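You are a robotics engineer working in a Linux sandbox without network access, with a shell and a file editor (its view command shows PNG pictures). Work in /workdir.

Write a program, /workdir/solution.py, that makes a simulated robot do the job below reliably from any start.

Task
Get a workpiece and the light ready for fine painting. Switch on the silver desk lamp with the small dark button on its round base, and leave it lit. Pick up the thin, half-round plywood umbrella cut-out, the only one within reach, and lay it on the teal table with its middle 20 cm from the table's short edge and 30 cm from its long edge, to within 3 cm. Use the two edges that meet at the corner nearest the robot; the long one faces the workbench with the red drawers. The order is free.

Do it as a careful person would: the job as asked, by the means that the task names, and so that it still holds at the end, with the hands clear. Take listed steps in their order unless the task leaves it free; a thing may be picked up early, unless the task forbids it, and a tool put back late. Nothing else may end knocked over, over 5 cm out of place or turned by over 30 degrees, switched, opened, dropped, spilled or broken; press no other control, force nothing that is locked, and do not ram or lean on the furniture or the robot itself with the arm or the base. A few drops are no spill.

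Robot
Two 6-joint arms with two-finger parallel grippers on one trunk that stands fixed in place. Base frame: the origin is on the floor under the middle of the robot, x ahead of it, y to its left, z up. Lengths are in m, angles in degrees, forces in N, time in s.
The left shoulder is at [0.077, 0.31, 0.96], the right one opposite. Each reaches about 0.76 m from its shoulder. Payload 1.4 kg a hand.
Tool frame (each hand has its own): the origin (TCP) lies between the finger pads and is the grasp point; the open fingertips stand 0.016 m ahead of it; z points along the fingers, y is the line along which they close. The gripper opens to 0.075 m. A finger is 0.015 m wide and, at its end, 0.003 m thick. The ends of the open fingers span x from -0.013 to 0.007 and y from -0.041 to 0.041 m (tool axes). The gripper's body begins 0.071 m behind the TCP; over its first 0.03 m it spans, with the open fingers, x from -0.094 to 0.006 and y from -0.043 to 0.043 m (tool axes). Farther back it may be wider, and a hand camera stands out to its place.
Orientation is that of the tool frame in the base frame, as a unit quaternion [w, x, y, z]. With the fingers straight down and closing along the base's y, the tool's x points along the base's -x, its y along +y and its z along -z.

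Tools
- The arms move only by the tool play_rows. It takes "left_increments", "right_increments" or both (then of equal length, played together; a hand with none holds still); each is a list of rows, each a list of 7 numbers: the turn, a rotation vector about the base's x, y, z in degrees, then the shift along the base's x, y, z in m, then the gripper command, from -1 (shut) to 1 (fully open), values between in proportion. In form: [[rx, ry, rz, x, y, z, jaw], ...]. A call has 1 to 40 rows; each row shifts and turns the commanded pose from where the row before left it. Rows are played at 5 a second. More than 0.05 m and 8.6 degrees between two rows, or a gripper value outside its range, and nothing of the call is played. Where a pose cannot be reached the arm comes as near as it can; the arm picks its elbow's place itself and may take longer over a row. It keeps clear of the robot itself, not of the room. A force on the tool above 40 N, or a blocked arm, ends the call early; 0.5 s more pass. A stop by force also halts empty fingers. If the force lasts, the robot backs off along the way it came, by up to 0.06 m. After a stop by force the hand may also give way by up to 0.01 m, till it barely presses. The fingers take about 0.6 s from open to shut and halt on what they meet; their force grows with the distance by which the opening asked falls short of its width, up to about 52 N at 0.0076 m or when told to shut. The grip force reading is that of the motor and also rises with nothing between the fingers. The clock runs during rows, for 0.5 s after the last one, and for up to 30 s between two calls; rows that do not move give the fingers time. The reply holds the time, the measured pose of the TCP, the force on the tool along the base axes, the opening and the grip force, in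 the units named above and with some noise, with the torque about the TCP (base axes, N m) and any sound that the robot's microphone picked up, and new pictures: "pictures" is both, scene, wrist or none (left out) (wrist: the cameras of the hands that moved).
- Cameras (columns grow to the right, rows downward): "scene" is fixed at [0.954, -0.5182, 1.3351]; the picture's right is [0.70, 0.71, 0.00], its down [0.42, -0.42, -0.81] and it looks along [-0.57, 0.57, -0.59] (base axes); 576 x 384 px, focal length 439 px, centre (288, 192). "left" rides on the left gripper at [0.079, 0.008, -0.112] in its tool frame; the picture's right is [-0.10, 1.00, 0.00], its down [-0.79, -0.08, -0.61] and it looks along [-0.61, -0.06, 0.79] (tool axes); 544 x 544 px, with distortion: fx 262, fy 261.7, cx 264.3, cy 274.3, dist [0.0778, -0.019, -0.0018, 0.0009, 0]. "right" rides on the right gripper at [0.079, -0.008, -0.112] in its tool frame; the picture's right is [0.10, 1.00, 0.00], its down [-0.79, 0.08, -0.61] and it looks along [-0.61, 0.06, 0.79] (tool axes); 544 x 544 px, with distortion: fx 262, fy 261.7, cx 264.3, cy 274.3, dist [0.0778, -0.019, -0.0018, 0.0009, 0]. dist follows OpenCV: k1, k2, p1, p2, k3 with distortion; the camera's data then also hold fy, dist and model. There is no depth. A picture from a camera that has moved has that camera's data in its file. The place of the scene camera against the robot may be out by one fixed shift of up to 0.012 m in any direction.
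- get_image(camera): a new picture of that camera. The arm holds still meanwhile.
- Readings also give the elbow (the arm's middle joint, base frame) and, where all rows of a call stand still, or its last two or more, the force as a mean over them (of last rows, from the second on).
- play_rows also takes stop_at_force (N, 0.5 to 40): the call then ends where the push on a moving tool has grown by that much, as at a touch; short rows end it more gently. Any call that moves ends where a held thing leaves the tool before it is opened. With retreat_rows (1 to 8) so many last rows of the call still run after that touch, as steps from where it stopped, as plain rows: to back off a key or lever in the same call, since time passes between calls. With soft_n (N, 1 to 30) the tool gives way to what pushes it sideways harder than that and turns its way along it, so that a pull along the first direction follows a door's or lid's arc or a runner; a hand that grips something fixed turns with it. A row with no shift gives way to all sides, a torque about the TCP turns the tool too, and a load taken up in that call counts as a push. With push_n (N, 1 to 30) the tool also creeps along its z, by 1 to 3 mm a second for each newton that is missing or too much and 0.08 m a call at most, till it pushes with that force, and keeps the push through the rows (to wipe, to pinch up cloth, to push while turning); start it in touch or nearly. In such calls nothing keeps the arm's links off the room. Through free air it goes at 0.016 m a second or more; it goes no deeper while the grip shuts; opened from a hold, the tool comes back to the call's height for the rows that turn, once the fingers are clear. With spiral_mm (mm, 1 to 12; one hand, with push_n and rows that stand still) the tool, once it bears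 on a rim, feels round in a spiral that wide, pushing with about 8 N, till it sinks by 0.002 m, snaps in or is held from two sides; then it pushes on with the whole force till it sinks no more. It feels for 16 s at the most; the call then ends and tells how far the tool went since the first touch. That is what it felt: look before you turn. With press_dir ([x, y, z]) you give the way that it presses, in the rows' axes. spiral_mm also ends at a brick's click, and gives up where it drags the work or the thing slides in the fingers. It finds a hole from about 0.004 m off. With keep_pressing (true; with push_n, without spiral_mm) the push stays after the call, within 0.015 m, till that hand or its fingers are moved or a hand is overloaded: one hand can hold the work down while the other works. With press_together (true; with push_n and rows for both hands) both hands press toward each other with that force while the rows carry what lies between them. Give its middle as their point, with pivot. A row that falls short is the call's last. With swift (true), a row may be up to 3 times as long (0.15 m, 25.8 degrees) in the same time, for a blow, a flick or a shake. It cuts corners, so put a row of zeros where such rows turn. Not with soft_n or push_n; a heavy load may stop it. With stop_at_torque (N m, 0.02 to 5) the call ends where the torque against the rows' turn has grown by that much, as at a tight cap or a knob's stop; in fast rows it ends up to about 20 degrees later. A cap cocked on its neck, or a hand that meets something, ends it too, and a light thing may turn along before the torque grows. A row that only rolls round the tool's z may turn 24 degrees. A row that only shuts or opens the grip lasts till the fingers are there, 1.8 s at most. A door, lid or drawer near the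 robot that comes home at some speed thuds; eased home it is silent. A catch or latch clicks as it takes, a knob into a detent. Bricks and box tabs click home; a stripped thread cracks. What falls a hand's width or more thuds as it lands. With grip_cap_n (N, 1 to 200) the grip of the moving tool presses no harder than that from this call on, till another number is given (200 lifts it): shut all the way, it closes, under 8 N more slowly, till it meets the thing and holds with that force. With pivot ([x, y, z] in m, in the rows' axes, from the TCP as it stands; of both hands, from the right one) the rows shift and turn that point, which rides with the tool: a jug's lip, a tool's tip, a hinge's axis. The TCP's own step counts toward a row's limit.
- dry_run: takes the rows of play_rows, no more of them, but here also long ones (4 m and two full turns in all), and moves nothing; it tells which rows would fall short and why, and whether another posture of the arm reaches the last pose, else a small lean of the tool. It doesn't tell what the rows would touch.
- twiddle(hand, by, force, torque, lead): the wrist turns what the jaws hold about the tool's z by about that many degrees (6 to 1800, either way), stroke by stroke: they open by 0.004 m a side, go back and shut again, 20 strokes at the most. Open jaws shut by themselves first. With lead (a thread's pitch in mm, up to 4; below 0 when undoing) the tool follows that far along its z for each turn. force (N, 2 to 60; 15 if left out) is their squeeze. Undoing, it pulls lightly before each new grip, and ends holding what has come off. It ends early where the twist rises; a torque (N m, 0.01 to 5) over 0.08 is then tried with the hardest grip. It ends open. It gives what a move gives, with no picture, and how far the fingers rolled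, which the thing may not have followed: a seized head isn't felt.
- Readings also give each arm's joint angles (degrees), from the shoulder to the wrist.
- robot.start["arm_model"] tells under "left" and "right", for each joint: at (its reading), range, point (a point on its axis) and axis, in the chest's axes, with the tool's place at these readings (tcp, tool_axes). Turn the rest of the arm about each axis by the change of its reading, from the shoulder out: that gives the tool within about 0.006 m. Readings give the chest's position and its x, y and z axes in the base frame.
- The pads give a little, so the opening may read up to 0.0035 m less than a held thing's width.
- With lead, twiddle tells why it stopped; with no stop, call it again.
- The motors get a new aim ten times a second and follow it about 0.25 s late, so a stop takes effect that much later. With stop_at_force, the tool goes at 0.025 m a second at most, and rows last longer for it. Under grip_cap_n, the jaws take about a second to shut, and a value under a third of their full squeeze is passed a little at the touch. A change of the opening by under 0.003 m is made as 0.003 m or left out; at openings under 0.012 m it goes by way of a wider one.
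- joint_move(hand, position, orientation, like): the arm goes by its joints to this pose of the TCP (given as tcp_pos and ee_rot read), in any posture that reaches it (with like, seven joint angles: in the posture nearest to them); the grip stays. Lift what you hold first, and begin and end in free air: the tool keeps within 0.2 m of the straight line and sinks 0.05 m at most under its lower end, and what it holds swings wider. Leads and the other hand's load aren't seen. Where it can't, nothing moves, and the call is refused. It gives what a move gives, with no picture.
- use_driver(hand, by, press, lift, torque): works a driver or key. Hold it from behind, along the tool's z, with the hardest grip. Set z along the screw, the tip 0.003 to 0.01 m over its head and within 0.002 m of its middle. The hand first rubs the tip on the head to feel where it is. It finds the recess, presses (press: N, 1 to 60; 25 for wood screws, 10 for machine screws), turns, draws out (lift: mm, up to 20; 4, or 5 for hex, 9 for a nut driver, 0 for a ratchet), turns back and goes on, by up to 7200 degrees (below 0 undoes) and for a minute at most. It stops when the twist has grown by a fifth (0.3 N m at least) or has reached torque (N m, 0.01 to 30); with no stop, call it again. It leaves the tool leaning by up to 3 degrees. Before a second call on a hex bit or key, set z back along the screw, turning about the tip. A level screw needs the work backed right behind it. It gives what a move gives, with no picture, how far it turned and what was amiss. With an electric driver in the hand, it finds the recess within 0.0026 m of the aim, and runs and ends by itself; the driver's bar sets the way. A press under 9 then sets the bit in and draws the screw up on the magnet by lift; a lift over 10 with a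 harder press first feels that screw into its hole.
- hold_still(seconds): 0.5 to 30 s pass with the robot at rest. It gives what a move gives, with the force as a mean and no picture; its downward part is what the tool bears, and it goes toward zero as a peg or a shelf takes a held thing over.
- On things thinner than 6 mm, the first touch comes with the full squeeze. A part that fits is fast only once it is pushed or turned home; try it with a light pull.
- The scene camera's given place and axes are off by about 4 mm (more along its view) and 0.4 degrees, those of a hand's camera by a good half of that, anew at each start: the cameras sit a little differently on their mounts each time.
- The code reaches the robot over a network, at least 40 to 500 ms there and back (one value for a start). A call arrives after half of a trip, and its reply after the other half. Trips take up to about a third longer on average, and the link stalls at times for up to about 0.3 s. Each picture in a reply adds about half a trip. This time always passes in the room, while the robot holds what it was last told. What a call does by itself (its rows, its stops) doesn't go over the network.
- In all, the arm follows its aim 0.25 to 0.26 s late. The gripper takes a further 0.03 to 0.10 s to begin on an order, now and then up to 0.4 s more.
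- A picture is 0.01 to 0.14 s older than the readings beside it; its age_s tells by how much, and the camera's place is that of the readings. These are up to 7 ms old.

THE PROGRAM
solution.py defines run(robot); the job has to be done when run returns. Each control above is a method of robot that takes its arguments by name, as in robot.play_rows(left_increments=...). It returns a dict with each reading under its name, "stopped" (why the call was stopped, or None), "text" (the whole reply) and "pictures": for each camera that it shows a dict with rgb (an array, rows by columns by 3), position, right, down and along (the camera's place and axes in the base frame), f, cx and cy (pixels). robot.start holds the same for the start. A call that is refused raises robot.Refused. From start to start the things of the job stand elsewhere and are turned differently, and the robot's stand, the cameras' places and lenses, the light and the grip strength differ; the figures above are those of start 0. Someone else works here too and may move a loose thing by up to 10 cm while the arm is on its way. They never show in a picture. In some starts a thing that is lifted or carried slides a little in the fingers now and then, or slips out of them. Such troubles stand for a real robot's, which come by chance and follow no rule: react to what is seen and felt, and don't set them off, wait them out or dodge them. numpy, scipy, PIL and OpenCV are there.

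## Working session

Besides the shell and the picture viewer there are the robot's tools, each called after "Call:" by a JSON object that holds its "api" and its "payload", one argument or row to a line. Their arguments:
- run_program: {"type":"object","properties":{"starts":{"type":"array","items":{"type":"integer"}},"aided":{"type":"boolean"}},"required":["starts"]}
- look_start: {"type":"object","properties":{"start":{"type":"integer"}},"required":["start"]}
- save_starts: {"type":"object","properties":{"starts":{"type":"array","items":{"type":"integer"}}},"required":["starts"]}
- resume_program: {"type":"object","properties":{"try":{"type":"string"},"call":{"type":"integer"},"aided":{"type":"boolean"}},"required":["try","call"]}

Start 0 reads:
t: 0.0
left_tcp_pos: [0.2707, 0.4504, 0.9936]
left_ee_rot: [0.0, -0.001, 1.0, 0.004]
left_ft_force: [0.4, -0.8, -0.2]
left_wrist_torque: [0.01, -0.01, 0.02]
left_gripper_width: 0.0749
left_grip_force: 0.1
left_joint angles: [-30.4, 4.9, 0.0, 96.3, 78.5, 90.4, -30.3]
left_elbow: [0.0968, 0.3222, 1.2228]
right_tcp_pos: [0.3023, -0.1392, 0.9656]
right_ee_rot: [-0.002, 0.001, 1.0, 0.003]
right_ft_force: [0.0, -0.3, 0.6]
right_wrist_torque: [0.04, -0.01, -0.01]
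right_gripper_width: 0.0749
right_grip_force: 0.1
right_joint angles: [29.1, 12.3, 0.0, 94.2, 73.5, 89.6, 29.1]
right_elbow: [0.1271, -0.263, 1.218]
chest position: [-0.0001, -0.0001, 0.96]
chest axes: [[1.0, -0.0002, 0.0], [0.0002, 1.0, 0.0], [0.0, 0.0, 1.0]]
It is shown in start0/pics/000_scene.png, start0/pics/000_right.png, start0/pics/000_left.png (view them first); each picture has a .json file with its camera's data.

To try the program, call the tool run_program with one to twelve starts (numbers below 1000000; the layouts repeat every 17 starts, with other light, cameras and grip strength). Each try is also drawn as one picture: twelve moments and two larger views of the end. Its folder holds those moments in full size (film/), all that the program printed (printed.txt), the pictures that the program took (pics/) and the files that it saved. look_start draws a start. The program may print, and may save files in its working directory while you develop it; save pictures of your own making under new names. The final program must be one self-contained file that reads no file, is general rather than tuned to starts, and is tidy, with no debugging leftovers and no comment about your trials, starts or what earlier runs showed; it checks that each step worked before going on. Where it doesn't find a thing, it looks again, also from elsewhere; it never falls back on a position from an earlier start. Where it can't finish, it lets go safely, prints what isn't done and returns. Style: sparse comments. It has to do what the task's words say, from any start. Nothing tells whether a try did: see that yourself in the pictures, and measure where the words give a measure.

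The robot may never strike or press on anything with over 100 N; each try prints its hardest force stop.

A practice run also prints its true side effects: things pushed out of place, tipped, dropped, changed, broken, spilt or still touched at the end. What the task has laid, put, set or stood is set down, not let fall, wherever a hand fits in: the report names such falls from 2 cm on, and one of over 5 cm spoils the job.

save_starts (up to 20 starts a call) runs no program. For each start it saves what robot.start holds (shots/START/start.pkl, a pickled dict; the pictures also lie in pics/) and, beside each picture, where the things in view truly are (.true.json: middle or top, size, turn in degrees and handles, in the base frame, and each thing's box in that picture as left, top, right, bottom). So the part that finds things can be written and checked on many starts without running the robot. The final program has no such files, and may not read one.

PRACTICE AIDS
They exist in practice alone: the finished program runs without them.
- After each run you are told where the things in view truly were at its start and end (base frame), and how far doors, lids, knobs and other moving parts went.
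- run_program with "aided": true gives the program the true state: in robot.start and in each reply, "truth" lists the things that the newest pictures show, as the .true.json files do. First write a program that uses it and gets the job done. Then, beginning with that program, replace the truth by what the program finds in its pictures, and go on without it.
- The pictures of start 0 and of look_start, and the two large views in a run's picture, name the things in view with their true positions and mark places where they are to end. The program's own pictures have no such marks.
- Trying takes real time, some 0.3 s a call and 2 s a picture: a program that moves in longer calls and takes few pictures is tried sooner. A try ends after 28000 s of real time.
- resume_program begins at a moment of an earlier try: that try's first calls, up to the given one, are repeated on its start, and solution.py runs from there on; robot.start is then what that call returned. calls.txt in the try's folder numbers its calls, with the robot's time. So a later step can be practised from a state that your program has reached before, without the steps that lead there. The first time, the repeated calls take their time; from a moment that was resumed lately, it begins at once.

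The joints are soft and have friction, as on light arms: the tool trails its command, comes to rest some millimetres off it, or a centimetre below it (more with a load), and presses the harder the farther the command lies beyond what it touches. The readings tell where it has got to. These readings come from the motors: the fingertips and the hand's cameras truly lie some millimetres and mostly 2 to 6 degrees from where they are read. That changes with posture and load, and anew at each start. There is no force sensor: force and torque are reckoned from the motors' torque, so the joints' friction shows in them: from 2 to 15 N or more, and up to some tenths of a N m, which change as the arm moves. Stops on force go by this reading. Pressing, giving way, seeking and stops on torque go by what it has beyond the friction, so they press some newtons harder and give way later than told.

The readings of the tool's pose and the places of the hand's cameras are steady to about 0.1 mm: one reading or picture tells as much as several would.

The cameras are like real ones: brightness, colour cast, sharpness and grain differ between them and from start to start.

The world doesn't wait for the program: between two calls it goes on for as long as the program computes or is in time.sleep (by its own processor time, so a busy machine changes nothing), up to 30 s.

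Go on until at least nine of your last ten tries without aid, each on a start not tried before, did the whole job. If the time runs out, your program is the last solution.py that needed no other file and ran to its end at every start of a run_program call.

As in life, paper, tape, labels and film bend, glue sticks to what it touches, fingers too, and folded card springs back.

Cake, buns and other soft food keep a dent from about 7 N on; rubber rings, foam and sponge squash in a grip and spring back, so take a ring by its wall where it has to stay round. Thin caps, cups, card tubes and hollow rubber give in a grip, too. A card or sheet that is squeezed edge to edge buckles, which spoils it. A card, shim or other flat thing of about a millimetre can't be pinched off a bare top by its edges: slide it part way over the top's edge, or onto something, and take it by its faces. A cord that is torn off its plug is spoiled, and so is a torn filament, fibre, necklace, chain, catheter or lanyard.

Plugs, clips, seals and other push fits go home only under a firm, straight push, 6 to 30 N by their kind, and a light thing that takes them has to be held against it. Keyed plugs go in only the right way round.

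```bash
cd /workdir; ls -laR . | head -50; cat start0/pics/*.json; nproc; free -g; python3 -c "import cv2, scipy, numpy; print(cv2.__version__, scipy.__version__, numpy.__version__)"
```

```text
.:
total 16
drwxr-xr-x  4 agent agent 4096 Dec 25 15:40 .
drwxr-xr-x 22 root  root  4096 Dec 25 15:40 ..
drwxr-xr-x  2 agent agent 4096 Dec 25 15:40 pics
drwxr-xr-x  3 agent agent 4096 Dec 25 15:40 start0

./pics:
total 8
drwxr-xr-x 2 agent agent 4096 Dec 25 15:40 .
drwxr-xr-x 4 agent agent 4096 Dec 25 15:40 ..

./start0:
total 12
drwxr-xr-x 3 agent agent 4096 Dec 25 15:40 .
drwxr-xr-x 4 agent agent 4096 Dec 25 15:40 ..
drwxr-xr-x 2 agent agent 4096 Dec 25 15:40 pics

./start0/pics:
total 1116
drwxr-xr-x 2 agent agent   4096 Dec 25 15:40 .
drwxr-xr-x 3 agent agent   4096 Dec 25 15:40 ..
-rw-r--r-- 1 agent agent    277 Jan  1  1970 000_left.json
-rw-r--r-- 1 agent agent 396292 Jan  1  1970 000_left.png
-rw-r--r-- 1 agent agent    277 Jan  1  1970 000_right.json
-rw-r--r-- 1 agent agent 427276 Jan  1  1970 000_right.png
-rw-r--r-- 1 agent agent    196 Jan  1  1970 000_scene.json
-rw-r--r-- 1 agent agent 292914 Jan  1  1970 000_scene.png
{"position": [0.1905, 0.4576, 1.1058], "right": [0.0967, 0.9953, 0.0058], "down": [0.7863, -0.0799, 0.6126], "along": [0.6102, -0.0547, -0.7903], "f": 262.0, "cx": 264.3, "cy": 274.3, "fy": 261.7, "dist": [0.0778, -0.019, -0.0018, 0.0009, 0], "model": "radial", "age_s": 0.109}{"position": [0.2234, -0.1471, 1.0778], "right": [-0.0964, 0.9953, 0.0041], "down": [0.7884, 0.0739, 0.6107], "along": [0.6076, 0.0622, -0.7918], "f": 262.0, "cx": 264.3, "cy": 274.3, "fy": 261.7, "dist": [0.0778, -0.019, -0.0018, 0.0009, 0], "model": "radial", "age_s": 0.094}{"position": [0.954, -0.5182, 1.3351], "right": [0.7028, 0.7114, 0.0], "down": [0.4215, -0.4165, -0.8055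], "along": [-0.573, 0.5661, -0.5926], "f": 438.6, "cx": 288.0, "cy": 192.0, "age_s": 0.083}2
               total        used        free      shared  buff/cache   available
Mem:               3           0           3           0           0           3
Swap:              0           0           0
4.12.0 1.16.1 2.3.5
```

View /workdir/start0/pics/000_scene.png

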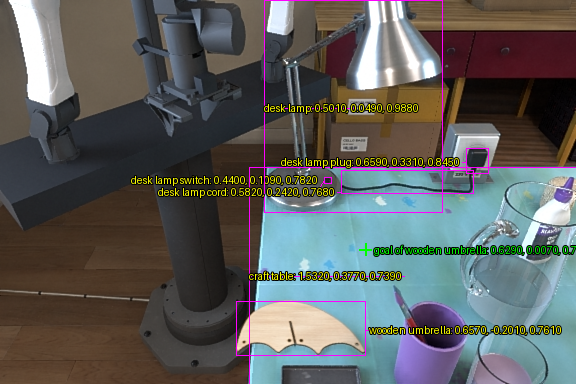

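View /workdir/start0/pics/000_right.png

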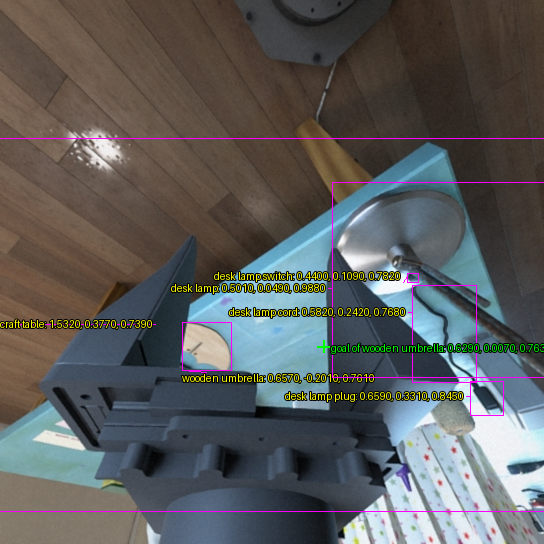

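View /workdir/start0/pics/000_left.png

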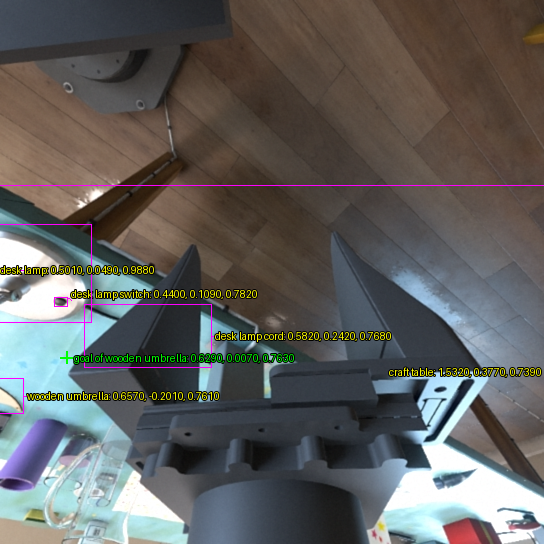

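Call:
{"api": "save_starts", "payload": {
  "starts": [0,1,2,3,4,5,6,7,8,9,10,11,12,13,14,15,16]
}}

```text
shots/0: start.pkl, pics/000_scene.true.json, pics/000_right.true.json, pics/000_left.true.json
shots/1: start.pkl, pics/000_scene.true.json, pics/000_right.true.json, pics/000_left.true.json
shots/2: start.pkl, pics/000_scene.true.json, pics/000_right.true.json, pics/000_left.true.json
shots/3: start.pkl, pics/000_scene.true.json, pics/000_right.true.json, pics/000_left.true.json
shots/4: start.pkl, pics/000_scene.true.json, pics/000_right.true.json, pics/000_left.true.json
shots/5: start.pkl, pics/000_scene.true.json, pics/000_right.true.json, pics/000_left.true.json
shots/6: start.pkl, pics/000_scene.true.json, pics/000_right.true.json, pics/000_left.true.json
shots/7: start.pkl, pics/000_scene.true.json, pics/000_right.true.json, pics/000_left.true.json
shots/8: start.pkl, pics/000_scene.true.json, pics/000_right.true.json, pics/000_left.true.json
shots/9: start.pkl, pics/000_scene.true.json, pics/000_right.true.json, pics/000_left.true.json
shots/10: start.pkl, pics/000_scene.true.json, pics/000_right.true.json, pics/000_left.true.json
shots/11: start.pkl, pics/000_scene.true.json, pics/000_right.true.json, pics/000_left.true.json
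shots/12: start.pkl, pics/000_scene.true.json, pics/000_right.true.json, pics/000_left.true.json
shots/13: start.pkl, pics/000_scene.true.json, pics/000_right.true.json, pics/000_left.true.json
shots/14: start.pkl, pics/000_scene.true.json, pics/000_right.true.json, pics/000_left.true.json
shots/15: start.pkl, pics/000_scene.true.json, pics/000_right.true.json, pics/000_left.true.json
shots/16: start.pkl, pics/000_scene.true.json, pics/000_right.true.json, pics/000_left.true.json
```

```bash
cd /workdir; ls -R shots/0; cat shots/0/pics/000_scene.true.json; echo; python3 -c "
import pickle
s=pickle.load(open('shots/0/start.pkl','rb'))
for k,v in s.items():
    if k=='pictures':
        for c,p in v.items(): print(c,{a:(b if a!='rgb' else b.shape) for a,b in p.items()})
    else: print(k,repr(v))
"
```

```text
shots/0:
pics
start.pkl

shots/0/pics:
000_left.json
000_left.png
000_left.true.json
000_right.json
000_right.png
000_right.true.json
000_scene.json
000_scene.png
000_scene.true.json
{"time_s": 0.0, "things": [{"name": "desk lamp switch", "centre": [0.44, 0.109, 0.782], "handles": [[0.44, 0.109, 0.785]], "moves": "slides", "axis": [0.0, 0.0, -1.0], "now": -0.0, "shut_open": [0.0, 0.002], "box": [324, 177, 331, 183]}, {"name": "wooden umbrella", "centre": [0.657, -0.201, 0.761], "size": [0.191, 0.097, 0.003], "yaw": 45.0, "tilt": 0, "foot_top_z": [0.76, 0.763], "box": [236, 301, 365, 355]}, {"name": "craft table", "centre": [1.532, 0.377, 0.739], "size": [2.2, 1.348, 0.042], "yaw": 45.0, "tilt": 0, "foot_top_z": [0.718, 0.76], "box": [249, 167, 576, 384]}, {"name": "desk lamp", "centre": [0.501, 0.049, 0.988], "size": [0.17, 0.374, 0.456], "yaw": 79.0, "tilt": 0, "foot_top_z": [0.76, 1.216], "box": [264, 0, 442, 212]}, {"name": "desk lamp cord", "centre": [0.582, 0.242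, 0.768], "corners": [[0.464, 0.129, 0.768], [0.464, 0.129, 0.768], [0.675, 0.319, 0.77], [0.665, 0.324, 0.795]], "top_z": 0.815, "box": [341, 170, 473, 193]}, {"name": "desk lamp plug", "centre": [0.659, 0.331, 0.845], "size": [0.036, 0.04, 0.043], "yaw": 45.0, "tilt": 90, "foot_top_z": [0.825, 0.865], "box": [466, 148, 488, 173]}]}
stopped None
text 't: 0.0\nleft_tcp_pos: [0.2707, 0.4504, 0.9936]\nleft_ee_rot: [0.0, -0.001, 1.0, 0.004]\nleft_ft_force: [0.4, -0.8, -0.2]\nleft_wrist_torque: [0.01, -0.01, 0.02]\nleft_gripper_width: 0.0749\nleft_grip_force: 0.1\nleft_joint angles: [-30.4, 4.9, 0.0, 96.3, 78.5, 90.4, -30.3]\nleft_elbow: [0.0968, 0.3222, 1.2228]\nright_tcp_pos: [0.3023, -0.1392, 0.9656]\nright_ee_rot: [-0.002, 0.001, 1.0, 0.003]\nright_ft_force: [0.0, -0.3, 0.6]\nright_wrist_torque: [0.04, -0.01, -0.01]\nright_gripper_width: 0.0749\nright_grip_force: 0.1\nright_joint angles: [29.1, 12.3, 0.0, 94.2, 73.5, 89.6, 29.1]\nright_elbow: [0.1271, -0.263, 1.218]\nchest position: [-0.0001, -0.0001, 0.96]\nchest axes: [[1.0, -0.0002, 0.0], [0.0002, 1.0, 0.0], [0.0, 0.0, 1.0]]'
t 0.0
left_tcp_pos [0.2707, 0.4504, 0.9936]
left_ee_rot [0.0, -0.001, 1.0, 0.004]
left_ft_force [0.4, -0.8, -0.2]
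left_wrist_torque [0.01, -0.01, 0.02]
left_gripper_width 0.0749
left_grip_force 0.1
left_joint angles [-30.4, 4.9, 0.0, 96.3, 78.5, 90.4, -30.3]
left_elbow [0.0968, 0.3222, 1.2228]
right_tcp_pos [0.3023, -0.1392, 0.9656]
right_ee_rot [-0.002, 0.001, 1.0, 0.003]
right_ft_force [0.0, -0.3, 0.6]
right_wrist_torque [0.04, -0.01, -0.01]
right_gripper_width 0.0749
right_grip_force 0.1
right_joint angles [29.1, 12.3, 0.0, 94.2, 73.5, 89.6, 29.1]
right_elbow [0.1271, -0.263, 1.218]
chest position [-0.0001, -0.0001, 0.96]
chest axes [[1.0, -0.0002, 0.0], [0.0002, 1.0, 0.0], [0.0, 0.0, 1.0]]
scene {'position': array([ 0.954 , -0.5182,  1.3351]), 'right': array([0.7028, 0.7114, 0.    ]), 'down': array([ 0.4215, -0.4165, -0.8055]), 'along': array([-0.573 ,  0.5661, -0.5926]), 'f': 438.6, 'cx': 288.0, 'cy': 192.0, 'age_s': 0.083, 'rgb': (384, 576, 3)}
right {'position': array([ 0.2234, -0.1471,  1.0778]), 'right': array([-0.0964,  0.9953,  0.0041]), 'down': array([0.7884, 0.0739, 0.6107]), 'along': array([ 0.6076,  0.0622, -0.7918]), 'f': 262.0, 'cx': 264.3, 'cy': 274.3, 'fy': 261.7, 'dist': array([ 0.0778, -0.019 , -0.0018,  0.0009,  0.    ]), 'model': 'radial', 'age_s': 0.094, 'rgb': (544, 544, 3)}
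left {'position': array([0.1905, 0.4576, 1.1058]), 'right': array([0.0967, 0.9953, 0.0058]), 'down': array([ 0.7863, -0.0799,  0.6126]), 'along': array([ 0.6102, -0.0547, -0.7903]), 'f': 262.0, 'cx': 264.3, 'cy': 274.3, 'fy': 261.7, 'dist': array([ 0.0778, -0.019 , -0.0018,  0.0009,  0.    ]), 'model': 'radial', 'age_s': 0.109, 'rgb': (544, 544, 3)}
arm_model {'left': {'at': [-30.36, 4.94, 0.0, 96.35, 78.48, 90.4, -30.3], 'range': [[-148.0, 173.0], [-88.0, 118.0], [0.0, 0.0], [2.0, 175.0], [-88.0, 88.0], [2.0, 178.0], [-118.0, 118.0]], 'point': [[0.06, 0.3, -0.0409], [0.0773, 0.3101, 0.0], [0.0773, 0.3101, 0.0], [0.0969, 0.3216, 0.263], [0.3143, 0.449, 0.2739], [0.3487, 0.4691, 0.2001], [0.3146, 0.4494, 0.1646]], 'axis': [[0.0, 0.0, -1.0], [-0.5055, 0.8628, 0.0], [0.0, 0.0, 0.0], [-0.5055, 0.8628, 0.0], [-0.5055, 0.8628, 0.0], [0.8628, 0.5055, 0.004], [0.0, -0.008, 1.0]], 'slides': [False, False, False, False, False, False, False], 'tcp': [0.2706, 0.4504, 0.0336], 'tool_axes': [[-1.0, -0.0011, 0.0], [-0.0011, 1.0, 0.008], [0.0, 0.008, -1.0]]}, 'right': {'at': [29.07, 12.3, 0.0, 94.2, 73.47, 89.58, 29.12], 'range': [[-148.0, 173.0], [-88.0, 118.0], [0.0, 0.0], [2.0, 175.0], [-88.0, 88.0], [2.0, 178.0], [-118.0, 118.0]], 'point': [[0.06, -0.3, -0.0409], [0.0775, -0.2903, 0.0], [0.0775, -0.2903, 0.0], [0.1266, -0.2629, 0.2579], [0.3468, -0.1405, 0.2459], [0.3814, -0.1213, 0.1719], [0.3468, -0.1403, 0.1366]], 'axis': [[0.0, 0.0, 1.0], [-0.4859, 0.874, 0.0], [0.0, 0.0, 0.0], [-0.4859, 0.874, 0.0], [-0.4859, 0.874, 0.0], [-0.874, -0.4859, -0.0004], [-0.0031, 0.0066, -1.0]], 'slides': [False, False, False, False, False, False, False], 'tcp': [0.3024, -0.1394, 0.0057], 'tool_axes': [[-1.0, 0.0009, 0.0031], [0.0009, 1.0, 0.0066], [-0.0031, 0.0066, -1.0]]}}
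```

```bash
cd /workdir; mkdir -p dev out; cat > dev/summ.py <<'E'
import pickle, json, numpy as np, cv2, glob, sys
np.set_printoptions(precision=3, suppress=True, linewidth=200)
ims=[]
for i in range(17):
    s=pickle.load(open(f'shots/{i}/start.pkl','rb'))
    T={}
    for c in ('scene','left','right'):
        for t in json.load(open(f'shots/{i}/pics/000_{c}.true.json'))['things']:
            T.setdefault(t['name'],t)
    print('---',i, 'L',s['left_tcp_pos'],'R',s['right_tcp_pos'], 'cam',s['pictures']['scene']['position'],s['pictures']['scene']['along'],s['pictures']['scene']['f'], s['chest position'])
    for n,t in T.items():
        if 'cord' in n or 'plug' in n: continue
        print('   ',n,t['centre'],t.get('size'),t.get('yaw'),t.get('foot_top_z'))
    ims.append(s['pictures']['scene']['rgb'][:,:,::-1].copy())
    cv2.putText(ims[-1],str(i),(5,25),0,0.9,(0,255,255),2)
ims.append(ims[0]*0)
for k in range(3):
    g=ims[6*k:6*k+6]
    cv2.imwrite(f'out/scenes{k}.png',np.vstack([np.hstack(g[0:2]),np.hstack(g[2:4]),np.hstack(g[4:6])]))
E
python3 dev/summ.py
```

```text
--- 0 L [0.2707, 0.4504, 0.9936] R [0.3023, -0.1392, 0.9656] cam [ 0.954 -0.518  1.335] [-0.573  0.566 -0.593] 438.6 [-0.0001, -0.0001, 0.96]
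    desk lamp switch [0.44, 0.109, 0.782] None None None
    wooden umbrella [0.657, -0.201, 0.761] [0.191, 0.097, 0.003] 45.0 [0.76, 0.763]
    craft table [1.532, 0.377, 0.739] [2.2, 1.348, 0.042] 45.0 [0.718, 0.76]
    desk lamp [0.501, 0.049, 0.988] [0.17, 0.374, 0.456] 79.0 [0.76, 1.216]
--- 1 L [0.4225, 0.1732, 0.9462] R [0.3632, -0.1524, 0.9452] cam [ 1.019 -0.128  1.391] [-0.76   0.087 -0.644] 471.4 [0.0, -0.0, 0.96]
    desk lamp switch [0.403, 0.143, 0.782] None None None
    wooden umbrella [0.607, -0.151, 0.761] [0.191, 0.097, 0.003] 45.0 [0.76, 0.763]
    craft table [1.496, 0.413, 0.739] [2.2, 1.348, 0.042] 45.0 [0.718, 0.76]
    desk lamp [0.466, 0.085, 0.988] [0.17, 0.374, 0.456] 80.0 [0.76, 1.216]
    water jug [0.813, 0.078, 0.865] [0.175, 0.119, 0.21] -115.0 [0.76, 0.97]
    glue bottle [0.82, 0.254, 0.847] [0.066, 0.042, 0.175] 55.0 [0.76, 0.935]
    art brush [0.782, -0.114, 0.853] [0.008, 0.008, 0.198] 44.0 [0.763, 0.944]
    ink pad [0.743, -0.248, 0.768] [0.11, 0.144, 0.016] 45.0 [0.76, 0.776]
--- 2 L [0.3525, 0.1808, 0.9894] R [0.3649, -0.1488, 0.9451] cam [1.033 0.141 1.809] [-0.582 -0.151 -0.799] 527.5 [-0.0001, 0.0001, 0.96]
    desk lamp switch [0.333, 0.143, 0.782] None None None
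    wooden umbrella [0.563, -0.134, 0.761] [0.191, 0.097, 0.003] 45.0 [0.76, 0.763]
    craft table [1.426, 0.413, 0.739] [2.2, 1.348, 0.042] 45.0 [0.718, 0.76]
    desk lamp [0.395, 0.085, 0.988] [0.17, 0.374, 0.456] 80.0 [0.76, 1.216]
    art brush [0.712, -0.114, 0.853] [0.008, 0.008, 0.198] 44.0 [0.763, 0.944]
    ink pad [0.672, -0.248, 0.768] [0.11, 0.144, 0.016] 45.0 [0.76, 0.776]
    brush pot [0.728, -0.106, 0.818] [0.076, 0.074, 0.115] 45.0 [0.76, 0.875]
    water jug [0.742, 0.078, 0.865] [0.175, 0.119, 0.21] -115.0 [0.76, 0.97]
    glue bottle [0.75, 0.254, 0.847] [0.066, 0.042, 0.175] 55.0 [0.76, 0.935]
--- 3 L [0.3627, 0.1567, 0.9458] R [0.3584, -0.1646, 0.9454] cam [ 1.322 -0.363  1.456] [-0.815  0.284 -0.505] 527.5 [0.0001, 0.0001, 0.96]
    desk lamp switch [0.368, 0.108, 0.782] None None None
    wooden umbrella [0.6, -0.154, 0.761] [0.191, 0.097, 0.003] 45.0 [0.76, 0.763]
    craft table [1.461, 0.377, 0.739] [2.2, 1.348, 0.042] 45.0 [0.718, 0.76]
    desk lamp [0.431, 0.05, 0.988] [0.17, 0.374, 0.456] 80.0 [0.76, 1.216]
    art brush [0.747, -0.149, 0.853] [0.008, 0.008, 0.198] 44.0 [0.763, 0.944]
    ink pad [0.707, -0.283, 0.768] [0.11, 0.144, 0.016] 45.0 [0.76, 0.776]
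    brush pot [0.764, -0.142, 0.818] [0.076, 0.074, 0.115] 45.0 [0.76, 0.875]
    water jug [0.778, 0.042, 0.865] [0.175, 0.119, 0.21] -115.0 [0.76, 0.97]
    glue bottle [0.785, 0.219, 0.847] [0.066, 0.042, 0.175] 55.0 [0.76, 0.935]
--- 4 L [0.3673, 0.1421, 0.9449] R [0.289, -0.1651, 0.9974] cam [ 1.31  -0.032  1.555] [-0.804 -0.034 -0.594] 527.5 [-0.0, -0.0, 0.9599]
    desk lamp switch [0.368, 0.108, 0.782] None None None
    wooden umbrella [0.592, -0.17, 0.761] [0.191, 0.097, 0.003] 45.0 [0.76, 0.763]
    craft table [1.461, 0.377, 0.739] [2.2, 1.348, 0.042] 45.0 [0.718, 0.76]
    desk lamp [0.431, 0.05, 0.988] [0.17, 0.374, 0.456] 80.0 [0.76, 1.216]
    water jug [0.778, 0.042, 0.865] [0.175, 0.119, 0.21] -115.0 [0.76, 0.97]
    glue bottle [0.785, 0.219, 0.847] [0.066, 0.042, 0.175] 55.0 [0.76, 0.935]
--- 5 L [0.347, 0.1916, 1.0043] R [0.3522, -0.1705, 0.9455] cam [0.971 0.261 1.822] [-0.531 -0.238 -0.813] 527.5 [-0.0, 0.0001, 0.9601]
    desk lamp switch [0.333, 0.143, 0.782] None None None
    wooden umbrella [0.559, -0.127, 0.761] [0.191, 0.097, 0.003] 45.0 [0.76, 0.763]
    craft table [1.426, 0.413, 0.739] [2.2, 1.348, 0.042] 45.0 [0.718, 0.76]
    desk lamp [0.395, 0.085, 0.988] [0.17, 0.374, 0.456] 80.0 [0.76, 1.216]
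    art brush [0.712, -0.114, 0.853] [0.008, 0.008, 0.198] 44.0 [0.763, 0.944]
    ink pad [0.672, -0.248, 0.768] [0.11, 0.144, 0.016] 45.0 [0.76, 0.776]
    brush pot [0.728, -0.106, 0.818] [0.076, 0.074, 0.115] 45.0 [0.76, 0.875]
    water jug [0.742, 0.078, 0.865] [0.175, 0.119, 0.21] -115.0 [0.76, 0.97]
    glue bottle [0.75, 0.254, 0.847] [0.066, 0.042, 0.175] 55.0 [0.76, 0.935]
--- 6 L [0.3556, 0.1725, 0.9882] R [0.3573, -0.1645, 0.945] cam [ 0.906 -0.388  1.317] [-0.656  0.482 -0.581] 444.2 [0.0001, -0.0001, 0.9601]
    desk lamp switch [0.333, 0.143, 0.782] None None None
    wooden umbrella [0.593, -0.103, 0.761] [0.191, 0.097, 0.003] 45.0 [0.76, 0.763]
    craft table [1.426, 0.413, 0.739] [2.2, 1.348, 0.042] 45.0 [0.718, 0.76]
    desk lamp [0.395, 0.085, 0.988] [0.17, 0.374, 0.456] 80.0 [0.76, 1.216]
    art brush [0.712, -0.114, 0.853] [0.008, 0.008, 0.198] 44.0 [0.763, 0.944]
    ink pad [0.672, -0.248, 0.768] [0.11, 0.144, 0.016] 45.0 [0.76, 0.776]
    brush pot [0.728, -0.106, 0.818] [0.076, 0.074, 0.115] 45.0 [0.76, 0.875]
    water jug [0.742, 0.078, 0.865] [0.175, 0.119, 0.21] -115.0 [0.76, 0.97]
    glue bottle [0.75, 0.254, 0.847] [0.066, 0.042, 0.175] 55.0 [0.76, 0.935]
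--- 7 L [0.397, 0.2983, 0.9453] R [0.3341, -0.21, 0.9453] cam [1.354 0.123 1.575] [-0.806 -0.11  -0.582] 527.5 [0.0001, -0.0001, 0.9601]
    desk lamp switch [0.368, 0.108, 0.782] None None None
    wooden umbrella [0.597, -0.199, 0.761] [0.191, 0.097, 0.003] 45.0 [0.76, 0.763]
    craft table [1.461, 0.377, 0.739] [2.2, 1.348, 0.042] 45.0 [0.718, 0.76]
    desk lamp [0.431, 0.05, 0.988] [0.17, 0.374, 0.456] 80.0 [0.76, 1.216]
    ball of twine [0.764, 0.382, 0.795] [0.073, 0.073, 0.07] 45.0 [0.76, 0.83]
    glue bottle [0.785, 0.219, 0.847] [0.066, 0.042, 0.175] 55.0 [0.76, 0.935]
    art brush [0.747, -0.149, 0.853] [0.008, 0.008, 0.198] 44.0 [0.763, 0.944]
    ink pad [0.707, -0.283, 0.768] [0.11, 0.144, 0.016] 45.0 [0.76, 0.776]
--- 8 L [0.3441, 0.1908, 0.9451] R [0.3097, -0.1215, 0.9698] cam [ 0.876 -0.425  1.837] [-0.431  0.375 -0.82 ] 527.5 [0.0001, 0.0001, 0.9601]
    desk lamp switch [0.333, 0.143, 0.782] None None None
    wooden umbrella [0.552, -0.163, 0.761] [0.191, 0.097, 0.003] 45.0 [0.76, 0.763]
    craft table [1.426, 0.413, 0.739] [2.2, 1.348, 0.042] 45.0 [0.718, 0.76]
    desk lamp [0.395, 0.085, 0.988] [0.17, 0.374, 0.456] 80.0 [0.76, 1.216]
    art brush [0.712, -0.114, 0.853] [0.008, 0.008, 0.198] 44.0 [0.763, 0.944]
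    water jug [0.742, 0.078, 0.865] [0.175, 0.119, 0.21] -115.0 [0.76, 0.97]
    glue bottle [0.75, 0.254, 0.847] [0.066, 0.042, 0.175] 55.0 [0.76, 0.935]
    ink pad [0.672, -0.248, 0.768] [0.11, 0.144, 0.016] 45.0 [0.76, 0.776]
    brush pot [0.728, -0.106, 0.818] [0.076, 0.074, 0.115] 45.0 [0.76, 0.875]
--- 9 L [0.3979, 0.3007, 0.946] R [0.3147, -0.1072, 0.9456] cam [1.057 0.041 1.361] [-0.789  0.018 -0.614] 509.9 [-0.0001, -0.0002, 0.9599]
    desk lamp switch [0.332, 0.144, 0.782] None None None
    wooden umbrella [0.603, -0.082, 0.761] [0.191, 0.097, 0.003] 45.0 [0.76, 0.763]
    craft table [1.426, 0.413, 0.739] [2.2, 1.348, 0.042] 45.0 [0.718, 0.76]
    desk lamp [0.395, 0.085, 0.988] [0.17, 0.374, 0.456] 80.0 [0.76, 1.216]
    glue bottle [0.75, 0.255, 0.847] [0.066, 0.042, 0.175] 55.0 [0.76, 0.935]
    ball of twine [0.728, 0.417, 0.795] [0.073, 0.073, 0.07] 45.0 [0.76, 0.83]
    art brush [0.712, -0.114, 0.853] [0.008, 0.008, 0.198] 44.0 [0.763, 0.944]
    water jug [0.742, 0.078, 0.865] [0.175, 0.119, 0.21] -115.0 [0.76, 0.97]
    brush pot [0.728, -0.106, 0.818] [0.076, 0.074, 0.115] 45.0 [0.76, 0.875]
    ink pad [0.672, -0.248, 0.768] [0.11, 0.144, 0.016] 45.0 [0.76, 0.776]
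--- 10 L [0.3056, 0.2998, 0.9884] R [0.3209, -0.2297, 0.9871] cam [1.027 0.052 1.432] [-0.754 -0.1   -0.649] 527.5 [0.0002, -0.0, 0.96]
    desk lamp switch [0.368, 0.037, 0.782] None None None
    wooden umbrella [0.583, -0.261, 0.761] [0.191, 0.097, 0.003] 45.0 [0.76, 0.763]
    craft table [1.461, 0.307, 0.739] [2.2, 1.348, 0.042] 45.0 [0.718, 0.76]
    desk lamp [0.431, -0.021, 0.988] [0.17, 0.374, 0.456] 80.0 [0.76, 1.216]
    art brush [0.747, -0.22, 0.853] [0.008, 0.008, 0.198] 44.0 [0.763, 0.944]
--- 11 L [0.3957, 0.299, 0.9462] R [0.3588, -0.1652, 0.9453] cam [0.82  0.323 1.525] [-0.531 -0.395 -0.75 ] 527.5 [0.0001, 0.0001, 0.96]
    desk lamp switch [0.333, 0.143, 0.782] None None None
    wooden umbrella [0.569, -0.159, 0.761] [0.191, 0.097, 0.003] 45.0 [0.76, 0.763]
    craft table [1.426, 0.413, 0.739] [2.2, 1.348, 0.042] 45.0 [0.718, 0.76]
    desk lamp [0.395, 0.085, 0.988] [0.17, 0.374, 0.456] 80.0 [0.76, 1.216]
    art brush [0.712, -0.114, 0.853] [0.008, 0.008, 0.198] 44.0 [0.763, 0.944]
    glue bottle [0.75, 0.254, 0.847] [0.066, 0.042, 0.175] 55.0 [0.76, 0.935]
    ink pad [0.672, -0.248, 0.768] [0.11, 0.144, 0.016] 45.0 [0.76, 0.776]
    ball of twine [0.728, 0.417, 0.795] [0.073, 0.073, 0.07] 45.0 [0.76, 0.83]
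    brush pot [0.728, -0.106, 0.818] [0.076, 0.074, 0.115] 45.0 [0.76, 0.875]
    water jug [0.742, 0.078, 0.865] [0.175, 0.119, 0.21] -115.0 [0.76, 0.97]
--- 12 L [0.3619, 0.1631, 0.9459] R [0.3372, -0.206, 0.9454] cam [ 1.    -0.229  1.361] [-0.771  0.179 -0.611] 467.7 [0.0001, -0.0001, 0.9599]
    desk lamp switch [0.368, 0.108, 0.782] None None None
    wooden umbrella [0.588, -0.187, 0.761] [0.191, 0.097, 0.003] 45.0 [0.76, 0.763]
    craft table [1.461, 0.377, 0.739] [2.2, 1.348, 0.042] 45.0 [0.718, 0.76]
    desk lamp [0.431, 0.05, 0.988] [0.17, 0.374, 0.456] 80.0 [0.76, 1.216]
    art brush [0.747, -0.149, 0.853] [0.008, 0.008, 0.198] 44.0 [0.763, 0.944]
    ink pad [0.707, -0.283, 0.768] [0.11, 0.144, 0.016] 45.0 [0.76, 0.776]
    glue bottle [0.785, 0.219, 0.847] [0.066, 0.042, 0.175] 55.0 [0.76, 0.935]
    water jug [0.778, 0.042, 0.865] [0.175, 0.119, 0.21] -115.0 [0.76, 0.97]
--- 13 L [0.3597, 0.1648, 0.9456] R [0.3772, -0.1879, 0.9449] cam [ 0.944 -0.282  1.413] [-0.653  0.326 -0.684] 423.5 [-0.0, 0.0, 0.96]
    desk lamp switch [0.403, 0.143, 0.782] None None None
    wooden umbrella [0.643, -0.122, 0.761] [0.191, 0.097, 0.003] 45.0 [0.76, 0.763]
    craft table [1.496, 0.413, 0.739] [2.2, 1.348, 0.042] 45.0 [0.718, 0.76]
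    desk lamp [0.466, 0.085, 0.988] [0.17, 0.374, 0.456] 80.0 [0.76, 1.216]
    art brush [0.782, -0.114, 0.853] [0.008, 0.008, 0.198] 44.0 [0.763, 0.944]
    ink pad [0.743, -0.248, 0.768] [0.11, 0.144, 0.016] 45.0 [0.76, 0.776]
--- 14 L [0.3064, 0.3, 0.968] R [0.299, -0.1493, 0.9684] cam [ 0.877 -0.497  1.31 ] [-0.587  0.567 -0.578] 445.1 [0.0002, 0.0, 0.9598]
    desk lamp switch [0.368, 0.108, 0.782] None None None
    wooden umbrella [0.576, -0.185, 0.761] [0.191, 0.097, 0.003] 45.0 [0.76, 0.763]
    craft table [1.461, 0.377, 0.739] [2.2, 1.348, 0.042] 45.0 [0.718, 0.76]
    desk lamp [0.431, 0.05, 0.988] [0.17, 0.374, 0.456] 80.0 [0.76, 1.216]
--- 15 L [0.3372, 0.2041, 0.9922] R [0.2596, -0.0769, 1.0085] cam [0.941 0.091 1.437] [-0.699 -0.15  -0.699] 466.2 [0.0001, -0.0, 0.96]
    desk lamp switch [0.333, 0.143, 0.782] None None None
    wooden umbrella [0.576, -0.112, 0.761] [0.191, 0.097, 0.003] 45.0 [0.76, 0.763]
    craft table [1.426, 0.413, 0.739] [2.2, 1.348, 0.042] 45.0 [0.718, 0.76]
    desk lamp [0.395, 0.085, 0.988] [0.17, 0.374, 0.456] 80.0 [0.76, 1.216]
    glue bottle [0.75, 0.254, 0.847] [0.066, 0.042, 0.175] 55.0 [0.76, 0.935]
    water jug [0.742, 0.078, 0.865] [0.175, 0.119, 0.21] -115.0 [0.76, 0.97]
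--- 16 L [0.4109, 0.1942, 0.9469] R [0.3055, -0.1348, 0.9772] cam [ 0.828 -0.519  1.814] [-0.384  0.449 -0.807] 527.5 [-0.0, 0.0002, 0.9601]
    desk lamp switch [0.333, 0.143, 0.782] None None None
    wooden umbrella [0.552, -0.159, 0.761] [0.191, 0.097, 0.003] 45.0 [0.76, 0.763]
    craft table [1.426, 0.413, 0.739] [2.2, 1.348, 0.042] 45.0 [0.718, 0.76]
    desk lamp [0.395, 0.085, 0.988] [0.17, 0.374, 0.456] 80.0 [0.76, 1.216]
    water jug [0.742, 0.078, 0.865] [0.175, 0.119, 0.21] -115.0 [0.76, 0.97]
    glue bottle [0.75, 0.254, 0.847] [0.066, 0.042, 0.175] 55.0 [0.76, 0.935]
    art brush [0.712, -0.114, 0.853] [0.008, 0.008, 0.198] 44.0 [0.763, 0.944]
    ball of twine [0.728, 0.417, 0.795] [0.073, 0.073, 0.07] 45.0 [0.76, 0.83]
    ink pad [0.672, -0.248, 0.768] [0.11, 0.144, 0.016] 45.0 [0.76, 0.776]
```

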